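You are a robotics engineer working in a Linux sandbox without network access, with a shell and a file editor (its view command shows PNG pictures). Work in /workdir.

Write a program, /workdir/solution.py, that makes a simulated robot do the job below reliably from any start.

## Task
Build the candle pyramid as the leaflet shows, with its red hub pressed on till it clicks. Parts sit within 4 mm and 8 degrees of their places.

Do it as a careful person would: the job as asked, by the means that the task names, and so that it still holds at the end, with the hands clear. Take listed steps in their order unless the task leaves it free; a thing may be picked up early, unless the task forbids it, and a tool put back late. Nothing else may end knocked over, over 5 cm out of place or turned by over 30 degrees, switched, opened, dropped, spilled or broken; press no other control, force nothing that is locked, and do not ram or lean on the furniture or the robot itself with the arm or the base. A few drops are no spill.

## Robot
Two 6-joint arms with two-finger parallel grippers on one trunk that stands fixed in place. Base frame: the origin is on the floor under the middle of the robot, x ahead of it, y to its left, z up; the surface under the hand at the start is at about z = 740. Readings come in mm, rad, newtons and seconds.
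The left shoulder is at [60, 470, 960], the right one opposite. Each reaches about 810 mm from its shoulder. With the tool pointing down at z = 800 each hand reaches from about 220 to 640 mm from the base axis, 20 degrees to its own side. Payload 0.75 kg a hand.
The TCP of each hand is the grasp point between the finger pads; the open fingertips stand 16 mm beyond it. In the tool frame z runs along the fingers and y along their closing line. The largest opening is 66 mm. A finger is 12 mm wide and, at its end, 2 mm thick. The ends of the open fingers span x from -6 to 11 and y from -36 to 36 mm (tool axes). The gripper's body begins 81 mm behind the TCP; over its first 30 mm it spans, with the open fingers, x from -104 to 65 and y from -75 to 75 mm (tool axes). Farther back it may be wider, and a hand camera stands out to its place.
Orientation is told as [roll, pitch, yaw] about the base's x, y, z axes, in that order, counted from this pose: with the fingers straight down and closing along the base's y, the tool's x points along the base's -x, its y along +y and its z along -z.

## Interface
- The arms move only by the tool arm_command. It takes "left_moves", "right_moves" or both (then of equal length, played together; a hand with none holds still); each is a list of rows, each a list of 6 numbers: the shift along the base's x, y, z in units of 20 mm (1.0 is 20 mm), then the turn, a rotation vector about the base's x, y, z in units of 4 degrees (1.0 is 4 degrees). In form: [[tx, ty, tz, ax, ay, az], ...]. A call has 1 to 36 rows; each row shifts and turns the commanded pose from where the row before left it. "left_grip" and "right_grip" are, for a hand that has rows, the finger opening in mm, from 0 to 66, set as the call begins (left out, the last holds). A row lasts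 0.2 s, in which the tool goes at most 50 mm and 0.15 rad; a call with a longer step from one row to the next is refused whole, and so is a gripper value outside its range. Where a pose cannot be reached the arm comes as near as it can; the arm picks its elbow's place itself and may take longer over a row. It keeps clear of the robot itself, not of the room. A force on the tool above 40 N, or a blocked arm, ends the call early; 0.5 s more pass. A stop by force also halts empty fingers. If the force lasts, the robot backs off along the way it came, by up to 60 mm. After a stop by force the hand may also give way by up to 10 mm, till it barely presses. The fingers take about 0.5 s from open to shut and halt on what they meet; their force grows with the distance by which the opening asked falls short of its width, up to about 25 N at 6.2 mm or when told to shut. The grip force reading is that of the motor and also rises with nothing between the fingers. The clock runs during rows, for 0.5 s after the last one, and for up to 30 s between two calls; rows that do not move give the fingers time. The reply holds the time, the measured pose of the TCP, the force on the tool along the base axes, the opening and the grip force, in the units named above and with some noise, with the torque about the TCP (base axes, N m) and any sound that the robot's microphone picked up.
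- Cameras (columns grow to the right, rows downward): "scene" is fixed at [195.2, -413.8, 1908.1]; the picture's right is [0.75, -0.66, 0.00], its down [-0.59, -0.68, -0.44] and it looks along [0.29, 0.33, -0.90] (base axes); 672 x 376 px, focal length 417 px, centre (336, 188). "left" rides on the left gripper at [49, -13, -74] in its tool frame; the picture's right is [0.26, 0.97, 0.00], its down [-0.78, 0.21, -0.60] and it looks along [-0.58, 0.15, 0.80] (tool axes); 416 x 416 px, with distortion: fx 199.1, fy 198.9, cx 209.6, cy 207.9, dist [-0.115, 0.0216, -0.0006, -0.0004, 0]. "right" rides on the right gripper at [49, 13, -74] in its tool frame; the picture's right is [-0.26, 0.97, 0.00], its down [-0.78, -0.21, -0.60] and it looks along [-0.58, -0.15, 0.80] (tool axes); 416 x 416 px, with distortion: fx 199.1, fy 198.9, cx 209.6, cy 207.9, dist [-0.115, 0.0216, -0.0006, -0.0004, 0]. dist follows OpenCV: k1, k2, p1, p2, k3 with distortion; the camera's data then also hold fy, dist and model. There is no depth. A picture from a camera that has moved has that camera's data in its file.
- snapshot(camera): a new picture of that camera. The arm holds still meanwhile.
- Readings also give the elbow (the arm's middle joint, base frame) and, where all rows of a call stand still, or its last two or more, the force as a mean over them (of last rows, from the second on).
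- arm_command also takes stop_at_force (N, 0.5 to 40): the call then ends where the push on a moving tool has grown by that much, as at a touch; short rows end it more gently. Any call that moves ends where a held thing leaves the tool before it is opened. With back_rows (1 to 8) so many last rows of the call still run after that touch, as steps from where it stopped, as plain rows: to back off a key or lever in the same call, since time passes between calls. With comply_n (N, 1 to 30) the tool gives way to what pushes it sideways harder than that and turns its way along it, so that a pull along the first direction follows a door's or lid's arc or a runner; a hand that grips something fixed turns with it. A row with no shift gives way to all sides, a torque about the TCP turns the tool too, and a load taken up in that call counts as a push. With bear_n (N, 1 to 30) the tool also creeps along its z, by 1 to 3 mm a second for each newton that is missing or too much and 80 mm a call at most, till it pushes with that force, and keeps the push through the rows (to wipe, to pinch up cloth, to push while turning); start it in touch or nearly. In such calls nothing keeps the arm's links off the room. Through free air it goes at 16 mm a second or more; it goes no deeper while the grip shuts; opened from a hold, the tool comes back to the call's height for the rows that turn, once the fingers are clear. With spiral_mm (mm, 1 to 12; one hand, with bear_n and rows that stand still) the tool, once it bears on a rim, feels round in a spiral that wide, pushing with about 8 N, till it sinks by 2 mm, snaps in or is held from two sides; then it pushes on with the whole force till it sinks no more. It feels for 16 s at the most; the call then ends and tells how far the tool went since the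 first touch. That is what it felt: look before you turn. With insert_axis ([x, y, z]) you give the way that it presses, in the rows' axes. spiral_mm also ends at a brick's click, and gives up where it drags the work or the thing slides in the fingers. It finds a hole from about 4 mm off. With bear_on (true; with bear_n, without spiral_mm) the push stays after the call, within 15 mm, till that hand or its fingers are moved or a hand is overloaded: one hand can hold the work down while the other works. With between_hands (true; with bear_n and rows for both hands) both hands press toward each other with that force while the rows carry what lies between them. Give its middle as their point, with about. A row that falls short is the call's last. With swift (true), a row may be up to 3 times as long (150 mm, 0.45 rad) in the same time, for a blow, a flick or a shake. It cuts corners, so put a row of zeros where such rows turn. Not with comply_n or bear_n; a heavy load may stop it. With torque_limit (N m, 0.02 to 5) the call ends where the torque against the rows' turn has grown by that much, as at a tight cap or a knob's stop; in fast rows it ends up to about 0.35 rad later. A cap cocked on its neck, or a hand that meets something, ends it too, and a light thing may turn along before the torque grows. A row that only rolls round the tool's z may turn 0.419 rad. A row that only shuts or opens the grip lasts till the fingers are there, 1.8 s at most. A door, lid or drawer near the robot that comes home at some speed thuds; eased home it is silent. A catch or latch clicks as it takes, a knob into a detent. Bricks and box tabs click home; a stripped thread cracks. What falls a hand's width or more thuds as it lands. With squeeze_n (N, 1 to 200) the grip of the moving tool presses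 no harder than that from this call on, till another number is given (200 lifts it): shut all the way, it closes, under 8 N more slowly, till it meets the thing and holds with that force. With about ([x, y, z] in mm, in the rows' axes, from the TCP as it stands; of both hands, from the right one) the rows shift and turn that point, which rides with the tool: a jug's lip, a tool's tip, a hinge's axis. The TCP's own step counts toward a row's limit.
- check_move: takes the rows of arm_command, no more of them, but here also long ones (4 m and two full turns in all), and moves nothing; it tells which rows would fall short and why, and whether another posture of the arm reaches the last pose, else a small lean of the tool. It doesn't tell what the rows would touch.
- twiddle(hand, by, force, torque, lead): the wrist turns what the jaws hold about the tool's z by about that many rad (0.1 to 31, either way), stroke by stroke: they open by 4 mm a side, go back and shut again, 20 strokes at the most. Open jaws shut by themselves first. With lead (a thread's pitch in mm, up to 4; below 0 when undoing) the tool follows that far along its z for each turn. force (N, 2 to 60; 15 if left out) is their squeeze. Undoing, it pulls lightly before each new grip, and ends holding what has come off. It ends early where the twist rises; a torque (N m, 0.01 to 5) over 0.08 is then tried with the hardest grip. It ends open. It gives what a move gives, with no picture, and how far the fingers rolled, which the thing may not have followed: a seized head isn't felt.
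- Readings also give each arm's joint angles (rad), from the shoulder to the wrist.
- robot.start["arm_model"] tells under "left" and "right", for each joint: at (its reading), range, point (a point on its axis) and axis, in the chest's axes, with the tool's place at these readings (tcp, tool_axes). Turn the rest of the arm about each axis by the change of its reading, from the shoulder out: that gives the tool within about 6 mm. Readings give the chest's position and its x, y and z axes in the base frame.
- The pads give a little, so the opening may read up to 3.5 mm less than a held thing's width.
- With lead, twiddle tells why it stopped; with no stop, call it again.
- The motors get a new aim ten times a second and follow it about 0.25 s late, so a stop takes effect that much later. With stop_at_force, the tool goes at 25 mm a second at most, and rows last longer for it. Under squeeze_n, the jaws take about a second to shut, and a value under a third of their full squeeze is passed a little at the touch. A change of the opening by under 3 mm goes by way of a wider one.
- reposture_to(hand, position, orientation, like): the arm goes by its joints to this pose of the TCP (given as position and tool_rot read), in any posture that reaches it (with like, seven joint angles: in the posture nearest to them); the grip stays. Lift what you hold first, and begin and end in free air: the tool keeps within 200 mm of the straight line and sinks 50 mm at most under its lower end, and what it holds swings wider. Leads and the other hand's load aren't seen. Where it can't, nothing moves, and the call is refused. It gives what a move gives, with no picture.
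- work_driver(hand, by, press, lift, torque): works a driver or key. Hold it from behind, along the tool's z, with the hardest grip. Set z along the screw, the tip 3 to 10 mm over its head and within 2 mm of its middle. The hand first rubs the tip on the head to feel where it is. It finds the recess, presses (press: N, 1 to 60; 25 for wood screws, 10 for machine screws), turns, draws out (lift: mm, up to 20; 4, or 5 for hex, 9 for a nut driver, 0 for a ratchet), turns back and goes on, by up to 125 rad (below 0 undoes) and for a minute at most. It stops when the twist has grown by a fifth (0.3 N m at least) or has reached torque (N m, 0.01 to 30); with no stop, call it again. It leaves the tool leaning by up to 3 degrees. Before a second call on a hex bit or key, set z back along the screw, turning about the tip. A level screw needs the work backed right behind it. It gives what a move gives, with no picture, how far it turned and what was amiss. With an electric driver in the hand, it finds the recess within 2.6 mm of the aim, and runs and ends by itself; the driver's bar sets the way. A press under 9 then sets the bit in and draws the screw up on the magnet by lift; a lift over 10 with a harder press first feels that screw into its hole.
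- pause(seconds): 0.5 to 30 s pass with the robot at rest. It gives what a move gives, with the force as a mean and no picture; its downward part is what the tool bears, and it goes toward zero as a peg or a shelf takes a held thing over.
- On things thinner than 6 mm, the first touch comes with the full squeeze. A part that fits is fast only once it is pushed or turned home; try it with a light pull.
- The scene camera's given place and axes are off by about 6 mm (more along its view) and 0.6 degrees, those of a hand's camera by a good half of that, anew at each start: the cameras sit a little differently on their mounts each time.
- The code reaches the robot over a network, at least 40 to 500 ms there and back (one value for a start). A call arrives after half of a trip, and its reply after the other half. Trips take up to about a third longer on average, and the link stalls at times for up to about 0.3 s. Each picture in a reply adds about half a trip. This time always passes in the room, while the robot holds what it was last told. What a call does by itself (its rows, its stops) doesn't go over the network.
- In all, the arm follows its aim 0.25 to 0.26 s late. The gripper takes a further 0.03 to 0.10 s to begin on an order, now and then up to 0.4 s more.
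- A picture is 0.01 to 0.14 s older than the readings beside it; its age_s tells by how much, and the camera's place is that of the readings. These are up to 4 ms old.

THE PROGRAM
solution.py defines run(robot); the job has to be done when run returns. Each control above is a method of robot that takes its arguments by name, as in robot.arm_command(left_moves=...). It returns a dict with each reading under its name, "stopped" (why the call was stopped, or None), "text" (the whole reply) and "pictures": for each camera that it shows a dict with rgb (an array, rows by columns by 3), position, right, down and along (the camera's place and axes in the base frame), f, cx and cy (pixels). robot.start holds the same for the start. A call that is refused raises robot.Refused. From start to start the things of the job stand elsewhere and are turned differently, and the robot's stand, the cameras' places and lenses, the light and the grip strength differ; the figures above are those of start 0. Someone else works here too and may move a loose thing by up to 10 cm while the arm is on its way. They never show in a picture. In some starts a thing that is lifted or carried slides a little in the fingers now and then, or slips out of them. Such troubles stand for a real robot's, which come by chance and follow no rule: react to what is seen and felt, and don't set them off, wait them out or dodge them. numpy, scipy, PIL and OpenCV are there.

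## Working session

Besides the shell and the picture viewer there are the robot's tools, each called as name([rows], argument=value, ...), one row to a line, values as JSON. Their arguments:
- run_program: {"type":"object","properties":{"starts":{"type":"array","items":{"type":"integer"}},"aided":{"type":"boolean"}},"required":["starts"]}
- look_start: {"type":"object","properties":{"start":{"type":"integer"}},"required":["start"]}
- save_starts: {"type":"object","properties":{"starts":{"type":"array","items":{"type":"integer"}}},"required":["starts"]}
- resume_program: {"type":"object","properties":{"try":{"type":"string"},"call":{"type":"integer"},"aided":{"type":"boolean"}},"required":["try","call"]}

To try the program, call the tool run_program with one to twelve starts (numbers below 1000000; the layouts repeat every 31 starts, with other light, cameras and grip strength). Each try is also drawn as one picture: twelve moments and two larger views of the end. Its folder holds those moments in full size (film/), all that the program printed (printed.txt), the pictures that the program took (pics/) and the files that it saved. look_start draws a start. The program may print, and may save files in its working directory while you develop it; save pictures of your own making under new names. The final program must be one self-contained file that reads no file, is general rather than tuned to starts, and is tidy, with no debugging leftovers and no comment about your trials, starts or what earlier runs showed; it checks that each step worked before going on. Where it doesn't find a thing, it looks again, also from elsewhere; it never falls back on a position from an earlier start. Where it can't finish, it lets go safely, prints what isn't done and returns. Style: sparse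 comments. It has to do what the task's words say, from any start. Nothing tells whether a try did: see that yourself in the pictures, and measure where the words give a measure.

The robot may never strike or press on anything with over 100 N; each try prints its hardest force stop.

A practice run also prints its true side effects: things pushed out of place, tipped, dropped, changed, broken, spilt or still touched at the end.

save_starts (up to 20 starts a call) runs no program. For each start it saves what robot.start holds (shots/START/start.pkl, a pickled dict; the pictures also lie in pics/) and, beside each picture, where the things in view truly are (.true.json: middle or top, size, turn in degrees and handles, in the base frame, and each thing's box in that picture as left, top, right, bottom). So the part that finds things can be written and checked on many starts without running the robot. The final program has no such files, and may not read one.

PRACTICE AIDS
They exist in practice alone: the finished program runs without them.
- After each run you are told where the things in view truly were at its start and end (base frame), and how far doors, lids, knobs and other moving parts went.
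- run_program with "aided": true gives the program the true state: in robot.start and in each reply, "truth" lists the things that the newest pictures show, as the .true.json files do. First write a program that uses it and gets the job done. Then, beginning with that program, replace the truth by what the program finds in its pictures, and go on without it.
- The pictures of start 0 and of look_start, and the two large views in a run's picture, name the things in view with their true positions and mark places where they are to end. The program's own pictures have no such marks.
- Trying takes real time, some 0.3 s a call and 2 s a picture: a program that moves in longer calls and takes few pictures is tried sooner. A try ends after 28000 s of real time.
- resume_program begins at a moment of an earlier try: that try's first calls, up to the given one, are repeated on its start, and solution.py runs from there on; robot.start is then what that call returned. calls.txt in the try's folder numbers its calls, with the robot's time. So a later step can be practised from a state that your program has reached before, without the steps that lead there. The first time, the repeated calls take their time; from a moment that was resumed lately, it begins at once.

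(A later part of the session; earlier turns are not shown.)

```bash
cd /workdir; cat src/d_vision.py src/e_filter.py
```

```text
# ---------------------------------------------------------------- pictures

LEVELS = 40
# Clusters of each material: weight, then mean and spread of colour_features, with the table taken as white.
COLOURS = [
    (TABLE, 0.21, (0.04, -0.08, -0.53), (0.07, 0.07, 0.25)),
    (TABLE, 0.77, (0.00, 0.01, -0.04), (0.06, 0.06, 0.18)),
    (WOOD, 0.26, (1.23, -1.11, -1.19), (0.11, 0.19, 0.33)),
    (WOOD, 0.52, (1.05, -0.85, -0.57), (0.09, 0.12, 0.23)),
    (WOOD, 0.22, (0.73, -0.46, -0.23), (0.18, 0.18, 0.23)),
    (BRASS, 0.23, (1.64, -1.80, -1.86), (0.34, 0.46, 0.18)),
    (BRASS, 0.30, (1.13, -2.61, -1.52), (0.19, 0.42, 0.17)),
    (BRASS, 0.29, (0.81, -2.05, -1.01), (0.12, 0.42, 0.23)),
    (BRASS, 0.18, (0.42, -1.11, -0.23), (0.18, 0.40, 0.30)),
    (CREAM, 0.07, (0.56, -0.99, -0.99), (0.13, 0.22, 0.47)),
    (CREAM, 0.17, (0.38, -0.74, -0.19), (0.07, 0.10, 0.21)),
    (CREAM, 0.22, (0.25, -0.57, 0.09), (0.06, 0.10, 0.14)),
    (CREAM, 0.45, (0.14, -0.37, 0.30), (0.07, 0.11, 0.14)),
    (CREAM, 0.10, (0.02, -0.24, 0.41), (0.10, 0.13, 0.12)),
    (RED, 0.48, (3.42, -0.49, -1.60), (0.28, 0.20, 0.25)),
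    (RED, 0.21, (2.91, -0.80, -1.32), (0.50, 0.40, 0.27)),
    (RED, 0.22, (2.58, -0.20, -0.70), (0.33, 0.10, 0.23)),
    (RED, 0.09, (0.85, -0.19, -0.04), (0.47, 0.29, 0.29)),
    (GREEN, 0.12, (-0.31, -0.39, -2.52), (0.21, 0.25, 0.17)),
    (GREEN, 0.20, (-1.24, -1.39, -1.90), (0.35, 0.27, 0.26)),
    (GREEN, 0.29, (-1.53, -1.30, -1.13), (0.13, 0.11, 0.22)),
    (GREEN, 0.22, (-1.20, -1.01, -0.88), (0.14, 0.13, 0.26)),
    (GREEN, 0.17, (-0.66, -0.54, -0.64), (0.25, 0.21, 0.44)),
    (RACK, 0.75, (0.87, -0.76, -1.18), (0.14, 0.18, 0.37)),
    (RACK, 0.25, (0.54, -0.35, -0.62), (0.15, 0.15, 0.30)),
    (BLACK, 0.55, (0.19, -0.19, -1.99), (0.11, 0.13, 0.32)),
    (BLACK, 0.45, (0.07, -0.01, -1.69), (0.09, 0.11, 0.57)),
    (PALE, 1.00, (0.00, 0.10, 0.45), (0.06, 0.06, 0.15)),
]


def colour_features(balanced):
    r, g, b = np.moveaxis(np.log(balanced + 0.06), -1, 0)
    return np.stack([2 * (r - g), 2 * (b - g), (r + g + b) / 3], -1)


def material_table():
    """How likely each material is for each white-balanced colour."""
    axis = ((np.arange(LEVELS) + 0.5) / LEVELS) ** 2 * 2.8
    x = colour_features(np.stack(np.meshgrid(axis, axis, axis, indexing="ij"), -1).reshape(-1, 3))
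    table = np.zeros((len(x), ANY), np.float32)
    for material, weight, mean, spread in COLOURS:
        table[:, material] += weight * (1 + (((x - mean) / spread) ** 2).sum(1) / 6) ** -4.5 / np.prod(spread)
    table /= table.sum(1, keepdims=True)
    table[:, DARK] = table[:, BLACK]
    return table


class Picture:
    materials = material_table()

    def __init__(self, name, data):
        self.name = name
        self.rgb = np.asarray(data["rgb"])[..., :3].astype(np.float32)
        self.size = np.array(self.rgb.shape[1::-1])
        self.f = vec(data["f"], data.get("fy", data["f"]))
        self.c = vec(data["cx"], data["cy"]) + PIXEL_ORIGIN
        self.dist = np.array(data.get("dist", [0] * 5), float)
        u, _, vt = np.linalg.svd(np.array([data["right"], data["down"], data["along"]], float).T)
        self.told = self.pose = Pose(data["position"], u @ vt)
        self.white = vec(130, 130, 130)

    def pixels(self, flat):
        """From points of the ideal image plane to pixels."""
        k1, k2, p1, p2, k3 = self.dist
        x, y = flat[..., 0], flat[..., 1]
        r2 = x * x + y * y
        gain = 1 + r2 * (k1 + r2 * (k2 + r2 * k3))
        return np.stack([x * gain + 2 * p1 * x * y + p2 * (r2 + 2 * x * x),
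                         y * gain + 2 * p2 * x * y + p1 * (r2 + 2 * y * y)], -1) * self.f + self.c

    def project(self, points):
        local = self.pose.local(points)
        return self.pixels(np.clip(local[..., :2] / np.maximum(local[..., 2:], 1), -3, 3))

    def inside(self, uv, margin=3):
        return ((uv > margin) & (uv < self.size - 1 - margin)).all(-1)

    def rays_flat(self, flat):
        d = np.concatenate([flat, np.ones((len(flat), 1))], 1)
        return d / norm(d, axis=1, keepdims=True) @ self.pose.R.T

    def rays(self, uv):
        uv = np.asarray(uv, float).reshape(-1, 2)
        flat = (uv - self.c) / self.f
        for _ in range(12 if self.dist.any() else 0):
            flat = flat + (uv - self.pixels(flat)) / self.f
        return self.rays_flat(flat)

    def on_plane(self, uv, z):
        d = self.rays(uv)
        return self.pose.p + d * ((z - self.pose.p[2]) / np.minimum(d[:, 2:], -1e-3))

    def sample(self, uv):
        uv = uv.astype(np.float32)
        return cv2.remap(self.rgb, uv[..., 0], uv[..., 1], cv2.INTER_CUBIC, borderMode=cv2.BORDER_REPLICATE)

    def table_colour(self):
        grid = np.stack(np.meshgrid(np.arange(240, 680, 12), np.arange(-580, 580, 12), [TABLE_Z]), -1).reshape(-1, 3)
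        uv = self.project(grid)
        u, v = uv[self.inside(uv)].astype(int).T
        rgb = self.rgb[v, u]
        grey = rgb[(rgb.min(1) > 0.68 * rgb.max(1)) & (rgb[:, 1] > 60) & (rgb[:, 1] < 215)]
        if len(grey) < 150:
            return None
        return np.median(grey / grey[:, 1:2], 0) * np.percentile(grey[:, 1], 65)

    def classify(self, rgb):
        """Index into the table of materials."""
        k = (np.sqrt(np.maximum(rgb, 0) / (2.8 * self.white).astype(np.float32)) * LEVELS).astype(int)
        k = np.minimum(k, LEVELS - 1)
        return (k[..., 0] * LEVELS + k[..., 1]) * LEVELS + k[..., 2]

    def codes(self):
        return self.classify(self.rgb)

    def chance(self, material):
        return Picture.materials[:, material][self.codes]

    def lookup(self, image, points, outside=0.0):
        """Values of an image of this size where the points appear."""
        uv = self.project(points).astype(np.float32).reshape(-1, points.shape[-2], 2)
        return np.concatenate([cv2.remap(image, part, None, cv2.INTER_LINEAR, borderValue=outside)
                               for part in np.split(uv, range(30000, len(uv), 30000))]).reshape(points.shape[:-1])

    def coarse_rays(self):
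        """Rays in the camera's axes, for every third pixel."""
        return self.rays(np.stack(np.meshgrid(*[np.arange(1, n, 3) for n in self.size]), -1)) @ self.pose.R

    def owners(self, scene):
        """For every third pixel, the index of the solid that it shows, or -1."""
        return cast(scene, self.pose.p, self.coarse_rays @ self.pose.R.T)[1].reshape((self.size[1] + 1) // 3, -1)


class Outline:
    """The visible borders between materials on one solid of a scene, as the picture should show them."""

    def __init__(self, pic, scene, index, spacing=3.0):
        shape, pose = scene[index]
        eye = pose.local(pic.pose.p)
        step = [spacing * max(norm(piece.centre - eye), 60) / pic.f[0] for piece in shape.pieces]
        edges = [piece.edges(eye, s) for piece, s in zip(shape.pieces, step)]
        points, tangents = (np.concatenate(part) for part in zip(*edges))
        to_camera = pic.pose.inv() * pose
        local, along = to_camera(points), tangents @ to_camera.R.T
        flat = local[:, :2] / np.maximum(local[:, 2:], 1)
        keep = (local[:, 2] > 15) & pic.inside(pic.pixels(flat), 5)
        points, local, along, flat = points[keep], local[keep], along[keep], flat[keep]
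        along = along[:, :2] - flat * along[:, 2:]
        normals = along[:, ::-1] * (1, -1) / (norm(along, axis=1, keepdims=True) + 1e-12)
        probes = flat + normals * vec(-1.3, -0.25, 0.25, 1.3)[:, None, None] / pic.f[0]
        depth, owner, material = (a.reshape(4, -1) for a in cast(scene, pic.pose.p, pic.rays_flat(probes.reshape(-1, 2))))
        distance = norm(local, axis=1)
        own = (owner[1:3] == index) & (np.abs(depth[1:3] - distance) < 4 + 0.02 * distance)
        flip = own[1] & (~own[0] | (material[1] == DARK))
        normals[flip] *= -1
        material[:, flip], owner[:, flip], depth[:, flip] = material[::-1, flip], owner[::-1, flip], depth[::-1, flip]
        plain = (material[2] == material[3]) & (material[0] != material[2]) & ((material[0] == material[1]) | (owner[0] != index))
        in_front = (depth[2] > distance - 4 - 0.02 * distance) & (material[2] != BLACK) & (material[0] != BLACK)
        keep = own.any(0) & np.where(material[1] == BLACK, (owner[2] < 0) & (owner[3] < 0), (material[1] != material[2]) & plain & in_front)
        self.points, self.flat, self.normals = points[keep], flat[keep], normals[keep]
        self.inner, self.outer = material[1, keep], material[2, keep]
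        self.offsets, self.strength = np.zeros((2, 2, len(self.points)))

    def search(self, pic, reach):
        """Looks along each normal for such a border; keeps the two best places."""
        n = len(self.points)
        if not n:
            return
        reach = int(np.ceil(2 * reach))
        t = np.arange(-reach - 6, reach + 7) / 2
        side = self.normals[:, ::-1] * (1, -1) / pic.f[0]
        line = self.flat[:, None] + self.normals[:, None] * t[:, None] / pic.f[0]
        rgb = (pic.sample(pic.pixels(line + 0.6 * side[:, None])) + pic.sample(pic.pixels(line - 0.6 * side[:, None]))) / 2
        codes = pic.classify(rgb)
        inner = Picture.materials[codes, self.inner[:, None]]
        known = (self.outer != ANY)[:, None]
        outer = np.where(known, Picture.materials[codes, np.minimum(self.outer, ANY - 1)[:, None]], 1 - inner)
        m = 2 * reach + 1
        before = np.maximum(inner[:, 2:2 + m], inner[:, 4:4 + m])
        after = np.maximum(outer[:, 8:8 + m], outer[:, 10:10 + m])
        leaves = 1 - np.minimum(inner[:, 8:8 + m], inner[:, 10:10 + m])
        light = rgb.mean(2) + 8
        darker = np.clip(3 - 3 * np.minimum(light[:, 8:8 + m], light[:, 10:10 + m]) / light[:, 3:3 + m], 0, 1)
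        hole = self.outer == DARK
        self.unlit = (light[:, reach + 2:reach + 11].max(1) < 0.36 * pic.white.mean()) & (self.inner != BLACK)
        after[hole] = leaves[hole] = darker[hole]
        colour = rgb / pic.white.astype(np.float32)
        colour = colour - 0.6 * colour.mean(2, keepdims=True)
        slope = norm(colour[:, 2:] - colour[:, :-2], axis=2)
        low, mid, high = slope[:, 4:4 + m], slope[:, 5:5 + m], slope[:, 6:6 + m]
        score = np.minimum(mid / 0.06, 1) * np.sqrt(before * (0.7 * after + 0.3 * leaves)) * (mid >= low) * (mid > high)
        score = score * (0.75 + 0.25 * mid / (mid.max(1, keepdims=True) + 1e-6))
        rows = np.arange(n)
        for k in range(2):
            best = score.argmax(1)
            a, b, c = low[rows, best], mid[rows, best], high[rows, best]
            self.offsets[k] = t[best + 6] + np.clip(0.25 * (c - a) / np.maximum(2 * b - a - c, 1e-6), -0.3, 0.3)
            self.strength[k] = score[rows, best]
            score[rows, best] = 0
        self.strength[self.strength < 0.25] = 0

    def misfit(self, camera, pose, f, scale):
        """Residuals in pixels, their weights, and their slopes for a twist of the solid about its origin."""
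        arms = self.points @ pose.R.T
        local = camera.local(arms + pose.p)
        z = np.maximum(local[:, 2:], 5)
        flat = local[:, :2] / z
        both = ((flat - self.flat) * self.normals).sum(1) * f - self.offsets
        fit = self.strength / (1 + (both / scale) ** 2) ** 2
        pick = fit[1] > fit[0]
        g = np.concatenate([self.normals, -(self.normals * flat).sum(1, keepdims=True)], 1) * f / z @ camera.R.T
        return np.where(pick, both[1], both[0]), fit.max(0), np.concatenate([g, np.cross(arms, g)], 1)

    def slide(self, pic, reach):
        """Coarse search: the shift in the picture at which the outline best encloses its colours."""
        reach = int(reach)
        pad, side = reach + 8, 2 * reach + 1
        score = np.zeros((side, side), np.float32)
        plain = np.flatnonzero(self.inner != DARK)
        plain = plain[::1 + len(plain) // 120]
        for material in set(self.inner[plain]):
            chance = np.pad(cv2.GaussianBlur(pic.chance(material), (0, 0), 1.2), pad, mode="edge")
            some = plain[self.inner[plain] == material]
            for way in (-1, 1):
                for u, v in pic.pixels(self.flat[some] + way * 2.2 * self.normals[some] / pic.f[0]).round().astype(int) + 8:
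                    score -= way * chance[v:v + side, u:u + side]
        steps = np.arange(-reach, reach + 1)
        score = score / max(len(plain), 1) - 0.12 * (steps ** 2 + steps[:, None] ** 2) / reach ** 2
        shift = steps[list(np.unravel_index(score.argmax(), score.shape)[::-1])]
        uv = pic.pixels(self.flat)
        moved = pic.rays(uv + shift) @ pic.pose.R
        self.offsets = np.tile(((moved[:, :2] / moved[:, 2:] - self.flat) * self.normals).sum(1) * pic.f[0], (2, 1))
        self.strength = np.ones_like(self.offsets)


class Fit:
    """One solid of a scene fitted to a picture; `spread` is the covariance of its pose relative to the camera."""

    def __init__(self, pic, scene, index, spread):
        scene = list(scene)
        shape, start = scene[index]
        self.pose, self.count, self.support = start, 0, 0.0
        outline = Outline(pic, scene, index)
        if len(outline.points) < 8:
            return
        slopes = outline.misfit(pic.pose, start, pic.f[0], 1)[2]
        self.doubt = doubt = np.sqrt(((slopes @ spread) * slopes).sum(1).mean())
        stages = [None, 7, 4, 2] if doubt > 2.5 else [6, 3, 2] if doubt > 1.2 else [3, 2]
        prior, drawn = np.linalg.inv(spread), start
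        for reach in stages:
            if norm(self.pose(shape.corners[::5]) - drawn(shape.corners[::5]), axis=1).max() > 0.8:
                scene[index], drawn = (shape, self.pose), self.pose
                outline = Outline(pic, scene, index)
                if len(outline.points) < 8:
                    return
            if reach:
                outline.search(pic, reach)
            else:
                outline.slide(pic, min(4.5 * doubt, 70))
            for k in range(4 if reach else 2):
                r, w, slopes = outline.misfit(pic.pose, self.pose, pic.f[0], max(0.8, reach / (1.2 + k)) if reach else 200)
                w = w * (4 / max(1, reach - 2) if reach else 0.05)
                # Blur and lighting widen or narrow a whole outline a little; that offset is left free.
                common, total = slopes.T @ w, w.sum() + 30
                self.weight = slopes.T * w @ slopes - np.outer(common, common) / total
                self.pull = common * (w @ r) / total - slopes.T @ (w * r)
                step = np.linalg.solve(self.weight + prior, self.pull - prior @ start.twist_to(self.pose))
                self.pose, self.pull = self.pose.moved(step), self.pull - self.weight @ step
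        borne_out = (w > 0) & (np.abs(r) < 1)
        self.outline, self.count = outline, int((borne_out | ~outline.unlit).sum())
        self.support = borne_out.sum() / max(self.count, 0.6 * len(r))

    @property
    def evidence(self):
        """How much the picture speaks for (above 0) or against the solid being here."""
        return (self.support - 0.62) * np.clip((self.count - 10) / 30, 0, 1)


# ---------------------------------------------------------------- what is known

def variances(mm, degrees):
    return np.diag(np.concatenate([np.broadcast_to(mm, 3), np.broadcast_to(degrees, 3) * DEG]) ** 2)


class Filter:
    """The joint covariance of all nodes."""

    def __init__(self):
        self.nodes, self.cov = [], np.zeros((0, 0))

    def add(self, node, cov):
        n = len(self.cov)
        self.cov = np.pad(self.cov, (0, len(cov)))
        self.cov[n:, n:] = cov
        self.nodes.append(node)
        return slice(n, len(self.cov))

    def relative(self, camera, node):
        return node.slopes() - lever(node.pose.p - camera.pose.p) @ camera.slopes()

    def spread(self, camera, node):
        slopes = self.relative(camera, node)
        return slopes @ self.cov @ slopes.T

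    def update(self, camera, node, fit):
        seen_from, done = camera.pose, np.zeros(len(self.cov))
        ray = fit.pose(node.shape.centre) - seen_from.p
        floor = variances(0.1 + 0.0005 * norm(ray), 0.1)
        floor[:3, :3] += np.outer(ray, ray) * 0.003 ** 2
        to_origin = lever(fit.pose.p - seen_from.p - ray)
        soften = np.linalg.inv(np.eye(6) + fit.weight @ to_origin @ floor @ to_origin.T)
        weight, pull = soften @ fit.weight, soften @ fit.pull
        for _ in range(3):
            back = seen_from * camera.pose.inv()
            slopes = in_axes(back.R) @ self.relative(camera, node)
            gap = (back * node.pose).twist_to(fit.pose) + slopes @ done
            gain = self.cov @ slopes.T @ np.linalg.inv(np.eye(6) + weight @ slopes @ self.cov @ slopes.T)
            change = gain @ (weight @ gap + pull) - done
            done += change
            for other in self.nodes:
                other.correct(change[other.index])
            if np.abs(slopes[3:] @ change).max() < 0.003:
                break
        self.cov -= gain @ weight @ slopes @ self.cov
        self.cov = (self.cov + self.cov.T) / 2


class Node:
    """Something whose pose relative to its parent is estimated."""

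    def __init__(self, known, local, cov, parent=None):
        self.known, self.local, self.parent = known, local, parent
        self.index = known.add(self, cov)

    @property
    def pose(self):
        return self.parent.pose * self.local if self.parent else self.local

    def own_slopes(self):
        return np.eye(6)

    def slopes(self):
        if self.parent:
            R = self.parent.pose.R
            slopes = lever(R @ self.local.p) @ self.parent.slopes()
        else:
            R, slopes = np.eye(3), np.zeros((6, len(self.known.cov)))
        slopes[:, self.index] += in_axes(R) @ self.own_slopes()
        return slopes

    def correct(self, change):
        self.local = self.local.moved(change)

    def loosen(self, cov):
        self.known.cov[self.index, self.index] += cov

    def put(self, parent, local, cov):
        self.parent, self.local = parent, local
        self.known.cov[self.index], self.known.cov[:, self.index] = 0, 0
        self.loosen(cov)


# ---------------------------------------------------------------- the arms

JOINT_LOW = vec(-3.0, -1.75, 0.45, -2.95, 0.25, -2.95)
JOINT_HIGH = vec(3.0, 1.17, 3.0, 2.95, 2.12, 2.95)
UPPER_ARM, FOREARM, HAND = vec(59.55, 0, 300), 300.0, 199.8
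DOWN = np.diag([-1.0, 1, -1])
MOUNTS = {"left": Pose((48.85, -13.1, -73.3), rot(vec(-31.13, -23.98, 72.5) * DEG)),
          "right": Pose((48.2, 12.6, -74.1), rot(vec(-25.68, -33.38, 100.85) * DEG))}


def tool_axes(azimuth, tilt, roll=0.0):
    """The tool leaning from straight down toward an azimuth; with no roll its camera is on the lower side."""
    return rot_z(azimuth) @ rot_y(-np.asarray(tilt)) @ rot_z(roll) @ DOWN


class Arm(Node):
    """The tool's true pose: the read joint angles plus offsets, on a stand of its own, plus a small drift."""
    DRIFT = variances(0.8, 0.15)

    def __init__(self, known, name, reading):
        self.name, self.sign = name, -1 if name == "left" else 1
        self.shoulder = vec(60, -470 * self.sign, 960)
        self.offsets, self.drift = np.zeros(6), np.zeros(6)
        self.q = self.joints_in(reading)
        cov = np.diag(np.concatenate([(vec(1, 1.2, 1.2, 2.5, 2.5, 2.5) * DEG) ** 2, np.diag(self.DRIFT)]))
        super().__init__(known, None, cov, Node(known, Pose(self.shoulder), variances(5, 0.35)))
        self.camera = Node(known, MOUNTS[name], variances(3, 0.35), self)
        self.held = None
        self.ready = self.inverse(Pose((330, -500 * self.sign, 1080), tool_axes(0.0, 0.2)))
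        # The command leads each joint by its sag, and by its friction in the direction of travel.
        self.sag, self.friction = vec(0, -0.004, -0.015, 0, 0, 0), vec(0.005, 0.014, 0.008, 0.002, 0.003, 0.002)
        self.lead_cov = np.tile(np.diag([0.008, 0.002]) ** 2, (3, 1, 1))
        self.aim, self.way = self.q + self.sag, np.zeros(6)
        self.command = Pose(self.read_pose(self.aim).p, DOWN)
        self.read(reading)

    def links(self, q):
        """Joint frames, elbow, wrist and tool, from the shoulder."""
        q = np.moveaxis(q, -1, 0)
        frames = [rot_z(self.sign * q[0])]
        for axis, angle in ((1, q[1]), (1, q[2]), (2, self.sign * q[3]), (1, q[4]), (2, self.sign * q[5])):
            frames.append(frames[-1] @ spin(axis, angle))
        elbow = frames[1] @ UPPER_ARM
        wrist = elbow + frames[2][..., 2] * FOREARM
        return frames, elbow, wrist, Pose(wrist + frames[5][..., 2] * HAND, frames[5])

    def read_pose(self, q):
        return self.links(q)[3].shifted(self.shoulder)

    def inverse(self, pose):
        x, y, z = np.moveaxis(pose.p - pose.R[..., 2] * HAND - self.shoulder, -1, 0)
        r, upper, kink = np.hypot(x, y), norm(UPPER_ARM), np.arctan2(UPPER_ARM[0], UPPER_ARM[2])
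        bend = np.arccos(np.clip((r * r + z * z - upper ** 2 - FOREARM ** 2) / (2 * upper * FOREARM), -1, 1))
        swing = np.arctan2(y, x)
        lean = np.arctan2(r, z) - np.arctan2(FOREARM * np.sin(bend), upper + FOREARM * np.cos(bend)) - kink
        M = (rot_z(swing) @ rot_y(lean + bend + kink)).swapaxes(-1, -2) @ pose.R
        return np.stack([self.sign * swing, lean, bend + kink, self.sign * np.arctan2(M[..., 1, 2], M[..., 0, 2]),
                         np.arccos(np.clip(M[..., 2, 2], -1, 1)), self.sign * np.arctan2(M[..., 2, 1], -M[..., 2, 0])], -1)

    def solve(self, pose):
        """The joint readings at which the tool truly has this pose."""
        return self.inverse((self.parent.pose.inv() * pose).moved(-self.drift).shifted(self.shoulder)) - self.offsets

    def pose_at(self, q):
        return self.parent.pose * self.links(q + self.offsets)[3].moved(self.drift)

    def joints_in(self, reading):
        return np.delete(reading[self.name + "_joint angles"], 2)

    def read(self, reading):
        q = self.joints_in(reading)
        keep = np.exp(-norm(q - self.q) - 0.05 * (q != self.q).any())
        rows, cov = slice(self.index.start + 6, self.index.stop), self.known.cov
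        cov[rows] *= keep
        cov[:, rows] *= keep
        cov[rows, rows] += (1.003 - keep ** 2) * self.DRIFT
        self.q, self.drift = q, self.drift * keep
        self.width, self.force = reading[self.name + "_width"], np.array(reading[self.name + "_wrist_force"])
        self.correct(np.zeros(12))

    def correct(self, change):
        self.offsets, self.drift = self.offsets + change[:6], self.drift + change[6:]
        self.local = self.links(self.q + self.offsets)[3].moved(self.drift)

    def own_slopes(self):
        frames, elbow, wrist, tool = self.links(self.q + self.offsets)
        axes = np.array([R[:, k] * (self.sign if k == 2 else 1) for R, k in zip(frames, (2, 1, 1, 2, 1, 2))])
        pivots = np.array([0 * elbow, 0 * elbow, elbow, wrist, wrist, wrist])
        return np.hstack([np.hstack([np.cross(axes, tool.p - pivots), axes]).T, np.eye(6)])

    @property
    def shape(self):
        return fingers(self.width)

    def solids(self, viewer):
        """What this arm, its fingers aside, hides from a camera."""
        frames, elbow, _, _ = self.links(self.q + self.offsets)
        solids = [(hand_body(self.width), self.pose)]
        if viewer != self.name:
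            solids += [(CAMERA_BODY, self.pose), (UPPER_LINK, self.parent.pose * Pose(R=frames[1])),
                       (LOWER_LINK, self.parent.pose * Pose(elbow, frames[2]))]
        return solids

    def balls(self, q, width, load=None):
        """Centres and radii of balls that cover the arm, the hand and its load (shape, pose in the tool)."""
        _, elbow, wrist, tool = self.links(q + self.offsets)
        hand = hand_balls(width)
        if load:
            skin = load[1](load[0].skin)
            hand = np.vstack([hand, np.hstack([skin, np.ones((len(skin), 1))])])
        upper, fore = np.linspace(0.7, 1, 3)[:, None], np.linspace(0.15, 1, 7)[:, None]
        centres = np.concatenate([elbow[:, None] * upper, elbow[:, None] + (wrist - elbow)[:, None] * fore, tool(hand[:, :3])], 1)
        return self.parent.pose(centres), np.concatenate([[55] * 3, [44] * 7, hand[:, 3]])

    def settled(self):
        """Joint angles that give the read place of the tool, or of the part it holds, at the commanded wrist angles.

        The robot solves a command's position exactly but its orientation only roughly, so the readings of single
        joints say little about their lag.
        """
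        q = self.aim - self.sag - self.way * self.friction
        tip = self.held.local.p if self.held else np.zeros(3)
        slopes = lever(self.local.R @ tip)[:3] @ self.own_slopes()[:, :3]
        for _ in range(2):
            q[:3] += np.linalg.solve(slopes, self.read_pose(self.q)(tip) - self.read_pose(q)(tip))
        return q

    def rows(self, path):
        """Command rows that take the joints along a path of readings."""
        rows, at = [], self.settled()
        for q in path:
            way = np.sign(q - at) * (np.abs(q - at) > 0.0008)
            at = np.where(way != 0, q, at)
            self.aim = np.where(way != 0, q + self.sag + way * self.friction, self.aim)
            self.way = np.where(way != 0, way, self.way)
            twist = self.command.twist_to(self.read_pose(self.aim))
            count = int(max(norm(twist[:3]) / 48, norm(twist[3:]) / 0.145)) + 1
            rows += [twist / count / np.repeat([20, 4 * DEG], 3)] * count
            self.command = self.command.moved(twist)
        return rows

    def learn_lead(self, before):
        """After a free move: corrects the large joints' sag and friction by where they came to rest."""
        now = self.settled()
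        travel = norm((now - before)[1:5])
        for j, cov in enumerate(self.lead_cov):
            cov += np.diag([0.0008 ** 2 + (0.012 * travel) ** 2, 0.0002 ** 2 + (0.002 * travel) ** 2])
            beyond = self.aim[j] - now[j] - self.sag[j]
            moved = (now[j] - before[j]) * self.way[j] > 0.003
            if moved or abs(beyond) > self.friction[j]:
                slope = vec(1, self.way[j] if moved else np.sign(beyond))
                gain = cov @ slope / (slope @ cov @ slope + 0.0015 ** 2)
                change = gain * (beyond - slope[1] * self.friction[j])
                self.sag[j], self.friction[j] = self.sag[j] + change[0], np.clip(self.friction[j] + change[1], 0.001, 0.025)
                cov -= np.outer(gain, slope @ cov)
```

```bash
cd /workdir; cat src/f_detect.py src/g_world.py
```

```text
# ---------------------------------------------------------------- finding things

TABLE_AREA = vec(170, -780), vec(830, 660)


class Rest:
    """One way in which a kind of thing rests on the table, with a template to look for it."""

    def __init__(self, kind, shape, material, key, turn=None, lift=0.0, period=360, play=(0.3, 0.3), rare=False):
        self.kind, self.shape, self.material, self.period = kind, shape, material, period * DEG
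        self.rare, self.on_table = rare, lift == 0
        R = np.eye(3) if turn is None else turn
        key = R @ vec(*key)
        self.pose = Pose((-key[0], -key[1], lift - (shape.corners @ R[2]).min()), R)
        self.cov = variances((7, 7, play[0]), (play[1], play[1], 10))
        self.height = TABLE_Z + self.pose.p[2] + key[2]
        self.top = TABLE_Z + self.pose(shape.corners)[:, 2].max()

    @functools.cache
    def template(self, slant):
        """Outline points, outward normals and materials, as seen from +x at this angle from above."""
        R = tool_axes(np.pi, slant)
        centre = self.pose(self.shape.centre)
        view = Picture("", dict(rgb=np.zeros((600, 600, 3)), f=1000, cx=300, cy=300, position=centre - 1000 * R[:, 2],
                                right=R[:, 0], down=R[:, 1], along=R[:, 2]))
        outline = Outline(view, [(self.shape, self.pose)], 0)
        rim = np.flatnonzero(outline.outer == ANY)
        rim = rim[np.linspace(0, len(rim) - 1, 32).astype(int)]
        return self.pose(outline.points[rim]), outline.normals[rim] @ R[:, :2].T, outline.inner[rim]

    def match(self, pic, maps, spots, yaws, slant):
        """The best of these placings as rows (x, y, yaw, score)."""
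        points, normals, materials = self.template(slant)
        probe = np.clip(self.shape.radius / 18, 4, 9)
        for stride, keep in ((4, 2500), (1, 400)):
            poses, score = Pose(spots, rot_z(yaws)), 0
            for m in set(materials[::stride]):
                some = np.flatnonzero(materials[::stride] == m) * stride
                inner, outer = (pic.lookup(maps(m), poses(points[some] + way * probe * normals[some]), 0.3) for way in (-1, 1))
                score = score + (inner - outer).sum(1) * stride / len(points)
            best = np.argsort(-score)[:keep]
            spots, yaws, score = spots[best], yaws[best], score[best]
        return np.column_stack([spots[:, :2], yaws, score])

    def candidates(self, pic, maps, count):
        """The likeliest poses, given a map of each material."""
        v, u = np.nonzero(maps(self.material) > 0.5)
        spots = pic.on_plane(np.stack([u, v], 1), self.height)
        spots = spots[((spots[:, :2] > TABLE_AREA[0]) & (spots[:, :2] < TABLE_AREA[1])).all(1)]
        spots = spots[norm(spots - pic.pose.p, axis=1) < pic.f[0] * (2 + self.shape.radius / 80 + 2 * (pic.name == "scene"))]
        grain = 3.5 + self.shape.radius / 40
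        spots = spots[np.unique((spots[:, 0] // grain) * 1000 + spots[:, 1] // grain, return_index=True)[1]] * (1, 1, 0) + EZ * TABLE_Z
        if not len(spots):
            return []
        if self.period:
            yaws = np.arange(-self.period / 2, self.period / 2, min(12 * DEG, 9 / self.shape.radius))
            rows = self.match(pic, maps, np.repeat(spots, len(yaws), 0), np.tile(yaws, len(spots)), 0.0)
        else:
            x, y, z = (pic.pose.p - spots).T
            slants = np.minimum(np.arctan2(np.hypot(x, y), z - self.shape.centre[2]) // 0.3, 3) * 0.3 + 0.15
            rows = np.vstack([self.match(pic, maps, spots[slants == s], np.arctan2(y, x)[slants == s], s) for s in set(slants)])
        found = []
        while len(found) < count and rows[:, 3].max() > 0.28:
            x, y, yaw, score = rows[rows[:, 3].argmax()]
            found.append((score, self, Pose((x, y, TABLE_Z), rot_z(yaw)) * self.pose))
            alike = np.abs(wrap(rows[:, 2] - yaw, self.period or 1e-9)) < 0.7
            rows[alike & (norm(rows[:, :2] - (x, y), axis=1) < min(0.4 * self.shape.radius + 6, 25)), 3] = 0
        return found

    def phased(self, pic, pose):
        """Turns a round part about its axis until its holes and cups lie where the picture lacks its own colour."""
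        if self.kind not in ("base", "turntable", "hub"):
            return pose
        marks = [piece.centre + 0.6 * (piece.corners() - piece.centre) for piece in self.shape.pieces if norm(piece.centre[:2]) > 10]
        turned = pose * Pose(R=rot_z(np.arange(0, 120, 3) * DEG))
        own = pic.chance(self.material) * np.minimum(pic.rgb.mean(2) / pic.white.mean(), 1).astype(np.float32)
        return turned[pic.lookup(own, turned(np.concatenate(marks)), 0.5).sum(1).argmin()]


RESTS = [
    Rest("base", BASE, WOOD, (0, 45, 20), period=0),
    Rest("leaflet", LEAFLET, PALE, (10, 0, 18), period=30, play=(1, 0.5)),
    Rest("yoke", YOKE, GREEN, (0, 10, 10), period=120),
    Rest("hub", HUB, RED, (0, 0, 28), period=0),
    Rest("turntable", TURNTABLE, CREAM, (15, 0, 37), period=0, play=(0.5, 1)),
    Rest("turntable", TURNTABLE, CREAM, (0, 20, 37), rot_y(25 * DEG), play=(3, 5)),
    *[Rest("rack", shape, RACK, (0, 12, shape.corners[:, 2].max()), play=(1, 0.3)) for shape in RACKS.values()],
    Rest("pillar", PILLAR, CREAM, (0, 0, 115), lift=14, period=0, play=(0.7, 1)),
    Rest("tree", TREE, GREEN, (0, 0, 30), period=0, play=(2.5, 0.7)),
    Rest("tree", TREE, GREEN, (0, 0, 30), rot_y(103 * DEG), play=(1.5, 4)),
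    Rest("candle", CANDLE, RED, (0, 0, 45), lift=4, period=0, play=(1.5, 1)),
    Rest("vane", VANE, CREAM, (80, 0, 4), rot_y(9 * DEG) @ rot_x(-35 * DEG), play=(1, 2)),
    Rest("vane", VANE, CREAM, (80, 0, 4), rot_y(2 * DEG), lift=7, play=(1, 2)),
    # After a fall: lying on the table, or propped on something.
    *[Rest(*thing, lift=lift, play=play, rare=True) for lift, play in ((0, (1, 3)), (13, (11, 10))) for thing in (
        ("turntable", TURNTABLE, CREAM, (0, 0, 37), rot_y(106.5 * DEG)),
        ("pillar", PILLAR, CREAM, (0, 0, 60), rot_y(90 * DEG)),
        ("candle", CANDLE, RED, (0, 0, 37), rot_y(90 * DEG)),
        ("hub", HUB, RED, (0, 0, 14), rot_y(90 * DEG)),
        ("vane", VANE, CREAM, (80, 0, 4), rot_x(30 * DEG)),
        ("vane", VANE, CREAM, (80, 0, 4), rot_y(-6 * DEG) @ rot_x(-85 * DEG)),
        ("vane", VANE, CREAM, (80, 0, 4), rot_y(4 * DEG) @ rot_x(145 * DEG)))],
    *[Rest(*thing, lift=13, play=(11, 10), rare=True) for thing in (
        ("tree", TREE, GREEN, (0, 0, 30), rot_y(103 * DEG)),
        ("yoke", YOKE, GREEN, (0, 10, 10)),
        ("vane", VANE, CREAM, (80, 0, 4), rot_x(-30 * DEG)))],
    Rest("candle", CANDLE, RED, (0, 0, 45), period=0, rare=True),
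    Rest("hub", HUB, RED, (0, 0, 28), lift=13, period=0, play=(11, 10), rare=True),
]
COUNTS = dict(base=1, leaflet=1, yoke=1, hub=1, turntable=1, rack=3, pillar=3, tree=3, candle=3, vane=6)
LANDMARKS = ("base", "leaflet", "yoke", "hub", "turntable", "rack")


def detect(pic, scene, owners, rests, count, camera_cov):
    """Up to `count` fits of a kind of thing that the scene does not hold yet; `owners` is the scene's image."""
    @functools.cache
    def explained(material):
        alike = {BLACK, PALE, material, {WOOD: RACK, RACK: WOOD}.get(material)}
        return np.array([bool(shape.materials & alike) for shape, _ in scene] + [False])[owners]

    @functools.cache
    def maps(material):
        known = cv2.resize(explained(material).astype(np.float32), tuple(pic.size.tolist())) > 0.2
        return cv2.GaussianBlur(np.where(known, np.float32(0.3), pic.chance(material)), (0, 0), 0.7)

    tried = sorted((c for rest in rests for c in rest.candidates(pic, maps, count + 1)), key=lambda c: -c[0])
    fits = []
    for score, rest, pose in tried[:2 * count + 2]:
        if score > 0.6 * tried[0][0]:
            arm = lever(pose.p - pic.pose.p)
            spread = rest.cov + arm @ camera_cov @ arm.T * np.diag(vec(0, 0, 1, 1, 1, 0))
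            fit = Fit(pic, scene + [(rest.shape, rest.phased(pic, pose))], len(scene), spread)
            fit.rest, fit.start, fit.score = rest, pose, score
            fits.append(fit)
    found, taken = [], np.zeros(owners.shape, bool)
    for fit in sorted(fits, key=lambda fit: 0.1 * fit.rest.rare - fit.support - 0.3 * fit.score):
        if fit.evidence > 0.02 and len(found) < count:
            mask = pic.owners([(fit.rest.shape, fit.pose)]) == 0
            beside = np.array([shape is STAND for shape, _ in scene] + [True])[owners]
            around = (cv2.dilate(mask.astype(np.uint8), np.ones((5, 5))) > mask) & beside
            table = pic.chance(TABLE)[1::3, 1::3] * (owners < 0)
            on_table = fit.rest.kind != "rack" or (table[around].sum() > 0.6 * around.sum() and abs(fit.pose.p[1]) < 600)
            if on_table and (mask & ~taken & ~explained(fit.rest.material)).sum() > 0.6 * mask.sum():
                taken |= mask
                found.append(fit)
    return found


# ---------------------------------------------------------------- seeing

STEPS = ("turntable", "tree", "pillar", "yoke", "candle", "hub", "vane")
ROTOR = ("turntable", "tree", "hub", "vane")


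class Body(Node):
    """A thing on the table, in a hand or on the pyramid.  Once lost it stays an obstacle until it is found again."""

    def __init__(self, known, kind):
        super().__init__(known, Pose(), variances(1, 1))
        self.kind, self.shape, self.seat = kind, None, None
        self.trust, self.failures = -0.1, 0

    @property
    def lost(self):
        return self.trust < 0 or isinstance(self.parent, Body) and self.parent.lost

    @property
    def sure(self):
        return self.trust > 0.25 or self.parent is not None


class Eyes:
    """Keeps the filter in step with the robot's readings and pictures."""

    def __init__(self, robot):
        self.robot, self.known = robot, Filter()
        self.arms = {name: Arm(self.known, name, robot.start) for name in HANDS}
        told = Picture("scene", robot.start["pictures"]["scene"]).told
        turn = in_axes(told.R)
        self.cameras = {name: arm.camera for name, arm in self.arms.items()}
        self.cameras["scene"] = Node(self.known, told, turn @ variances((6, 6, 12), 0.6) @ turn.T)
        self.whites = {name: [] for name in self.cameras}
        self.bodies = [Body(self.known, kind) for kind, count in COUNTS.items() for _ in range(count)]
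        self.base, self.hub, self.rotor = self.of_kind("base", "hub", "turntable")
        self.thorough = False

    def of_kind(self, *kinds):
        return [body for body in self.bodies if body.kind in kinds]

    def seated(self, *kinds):
        return [body for body in self.of_kind(*kinds) if body.seat]

    def sway(self, degrees, turn, lean=(0, 0)):
        """Allows for the rotor having turned, and having leaned over together with the yoke and the pillars."""
        slopes = np.zeros((len(self.known.cov), 2))
        for body in self.seated("turntable", "pillar", "yoke") if self.seated("yoke") else [self.rotor]:
            slopes[body.index] = np.vstack([-skew(150 * EZ), 0 * np.eye(3)] if body.kind == "yoke" else [0 * np.eye(3), np.eye(3)])[:, :2]
            body.correct(slopes[body.index] @ lean)
            body.loosen(variances((0.3, 0.3, 0.1), 0.3) * degrees ** 2)
        self.known.cov += slopes @ slopes.T * (degrees * DEG) ** 2
        self.rotor.loosen(variances(0, (0, 0, turn)))

    def upright(self, pose):
        """Where something on the rotor would be if the rotor did not lean."""
        rotor = self.rotor.local
        return self.base.pose * Pose((0, 0, rotor.p[2]), turn_onto(rotor.R[:, 2], EZ) @ rotor.R) * self.rotor.pose.inv() * pose

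    def wheel_turn(self, pic):
        """The turn of the rotor that best lays the seated vanes on the cream in a picture."""
        blades = np.vstack([vane.pose([(x, 0, 4.8) for x in (65, 80, 95)]) for vane in self.seated("vane")])
        angles = np.arange(-120, 121, 2) * DEG
        points = (self.rotor.pose * Pose(R=rot_z(angles)))(self.rotor.pose.local(blades))
        score = pic.lookup(pic.chance(CREAM) + 0.6 * pic.chance(BLACK), points, 0.6).sum(1) / 3
        return angles[(np.convolve(score, np.ones(5) / 5, "same") - 0.35 * np.abs(angles)).argmax()]

    def scene(self, viewer, first=None, without=()):
        """The solids that a camera may see, led by one node's."""
        nodes = [body for body in self.bodies if not body.lost and body not in without] + list(self.arms.values())
        nodes = [first] * bool(first) + [node for node in nodes if node is not first]
        return ([(node.shape, node.pose) for node in nodes] + [(STAND, Pose())]
                + [solid for arm in self.arms.values() for solid in arm.solids(viewer)])

    def develop(self, name, data):
        pic = Picture(name, data)
        pic.pose = self.cameras[name].pose
        white = pic.table_colour()
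        if white is not None:
            self.whites[name].append(white)
        if self.whites[name]:
            pic.white = np.median(self.whites[name], 0)
        pic.fits = {}
        return pic

    def fit(self, pic, node, slack):
        return Fit(pic, self.scene(pic.name, node), 0, self.known.spread(self.cameras[pic.name], node) + slack)

    def retrace(self, pic, body, fit, gain):
        """Tries whether a body that fits poorly has slid in the fingers, turned with the rotor or been nudged."""
        mover, tries, slack = body, [body.local], variances((6, 6, 2), (3, 3, 6))
        if isinstance(body.parent, Arm):
            tries += [body.local * Pose((0, 0, way * d)) for d in (4, 9, 15) for way in (-1, 1)]
            tries += [Pose(PAD, rot_y(way * a * DEG)) * Pose(-PAD) * body.local for a in (8, 18, 30) for way in (-1, 1)]
            slack = variances(1.5, 3)
        elif body.seat:
            mover, slack = self.rotor, variances((4, 4, 0.8) if body.pose.p[2] > TABLE_Z + 150 else 0.8, (1, 1, 3))
            angles = [0, self.wheel_turn(pic)] if self.seated("vane") else vec(6, -6, 13, -13, 21, -21, 30, -30, 40, -40) * DEG
            tries = [mover.local * Pose(R=rot_z(angle)) for angle in angles]
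        start = best = mover.local
        first, bar = fit, max(fit.support + gain, 0.62)
        for mover.local in tries:
            other = self.fit(pic, body, slack)
            if other.support > bar and other.count > max(0.7 * first.count, 30):
                fit, best, bar = other, mover.local, other.support + 0.02
        mover.local = best
        if fit is not first:
            if mover is self.rotor:
                self.sway(1.5, 6)
            else:
                mover.loosen(slack)
            self.log("retraced", body.kind, start.twist_to(best), body.pose.twist_to(fit.pose), first.count, first.support, bar)  #DEV
        return fit

    def measure(self, pic, node, slack=variances(0.7, 0.7), at_work=False):
        """Fits a body or a hand's fingers to the picture and, if the outline is borne out, learns from it."""
        camera = self.cameras[pic.name]
        fit = self.fit(pic, node, slack)
        if at_work and fit.count > 35:
            limit, gain = (0.68, 0.1) if node.seat and node.kind in ("turntable", "hub") else (0.48, 0.2)
            if fit.support < limit:
                fit = self.retrace(pic, node, fit, gain)
        pic.fits[node], fit.good, fit.bad = fit, fit.support > 0.52, fit.count > 25 and fit.support < 0.33
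        if fit.good:
            spread = self.known.spread(camera, node)
            gap = node.pose.twist_to(fit.pose)
            fit.surprise = gap @ np.linalg.solve(np.eye(6) + fit.weight @ (spread + variances(0.3, 0.2)), fit.weight @ gap)
            if fit.surprise > 25 and isinstance(node, Body):
                node.loosen(variances(3, 3))
            self.known.update(camera, node, fit)
            pic.pose = camera.pose
        return fit

    def study(self, pic, bodies=None):
        """Measures the bodies in view, the large ones first, and notes those that are not where they were."""
        if pic.name in self.arms and len(self.whites[pic.name]) < 6:
            self.measure(pic, self.arms[pic.name], variances(0.2, 0.05))
        ranked = []
        for body in self.bodies if bodies is None else bodies:
            if body.shape:
                local = pic.pose.local(body.pose(body.shape.centre))
                size = pic.f[0] * body.shape.radius / norm(local)
                if local[2] + body.shape.radius > 0.5 * norm(local) and size > 14:
                    ranked.append((body.lost, body.kind in ("leaflet", "rack"), -size, len(ranked), body))
        for *_, body in sorted(ranked):
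            if COUNTS[body.kind] > 1 and np.trace(self.known.spread(self.cameras[pic.name], body)[:2, :2]) > 16 ** 2:
                continue
            fit = self.measure(pic, body, at_work=body.kind in ROTOR if body.seat else bodies is not None or body is self.base)
            if not body.parent and (pic.name in self.arms or not 0.25 < fit.support < 0.62):
                body.trust = np.clip(body.trust + fit.evidence, -0.1, 0.8)
            elif body.seat and body.parent in pic.fits and pic.fits[body.parent].good:
                body.trust = np.clip(body.trust + 0.3 * fit.good - 0.3 * fit.bad, -0.1, 0.8)

    def lose(self, body):
        """Notes that a body is no longer where it was, but probably near."""
        if body.parent:
            body.put(None, Pose((*body.pose.p[:2], TABLE_Z), body.pose.R), variances(1, 1))
        body.trust, body.seat, self.thorough = -0.1, None, True
        self.log("lost", body.kind, body.pose.p.round())  #DEV

    def host(self, kind):
        return self.of_kind(PARTS[kind].host)[0]

    def free_seats(self, kind):
        return [seat for seat in PARTS[kind].seats if all(body.seat is not seat for body in self.bodies)]

    def check_seats(self, pic):
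        """Looks whether a lost part has dropped into a seat."""
        for body in self.bodies:
            if body.shape and body.lost and not body.parent and body.kind in STEPS and (self.host(body.kind).seat or PARTS[body.kind].host == "base"):
                host, before = self.host(body.kind), body.local
                for seat in self.free_seats(body.kind):
                    body.put(host, seat, variances(1.5, 2))
                    if self.measure(pic, body).evidence > 0.08:
                        body.seat, body.trust = seat, 0.4
                        break
                else:
                    body.put(None, before, variances(1, 1))

    def discover(self, pic, kinds=COUNTS):
        """Looks all over a picture for bodies that are lost, or that fit better than those not yet sure."""
        camera, drawn = self.cameras[pic.name], None
        self.check_seats(pic)
        for kind in kinds:
            unsure = [body for body in self.of_kind(kind) if not body.sure]
            if not unsure:
                continue
            poor = [body for body in unsure if body in pic.fits and pic.fits[body].count > 20 and pic.fits[body].support < 0.75]
            rests = [rest for rest in RESTS if rest.kind == kind and (self.thorough or not rest.rare)]
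            slopes, seen_from = camera.slopes(), pic.pose
            scene = self.scene(pic.name, without=poor)
            if drawn != poor:
                owners, drawn = pic.owners(scene), poor
            for fit in detect(pic, scene, owners, rests, len(unsure), slopes @ self.known.cov @ slopes.T):
                pose = camera.pose * seen_from.inv() * fit.pose
                gaps = {body: norm(body.pose(body.shape.centre) - pose(fit.rest.shape.centre)) if body.shape else 150 for body in unsure}
                body = min(unsure, key=lambda body: body.trust + gaps[body] / 1e4 - 2 * (gaps[body] < 25))
                if fit.evidence > body.trust or body in poor and fit.support > pic.fits[body].support + 0.1:
                    unsure.remove(body)
                    drawn = None
                    if body is self.base:
                        pose = min((pose * Pose(R=rot_z(k * 120 * DEG)) for k in range(3)), key=lambda pose: norm(pose.R - body.pose.R))
                    level_pose = Pose((*pose.p[:2], fit.start.p[2]), turn_onto(pose.R @ fit.start.R[2], EZ) @ pose.R)
                    body.put(None, level_pose, fit.rest.cov + variances((60, 60, 0), (0, 0, 20)))
                    body.shape, body.trust = fit.rest.shape, fit.evidence
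                    fit.pose, fit.good = pose, True
                    self.known.update(camera, body, fit)
                    pic.pose, pic.fits[body] = camera.pose, fit
```

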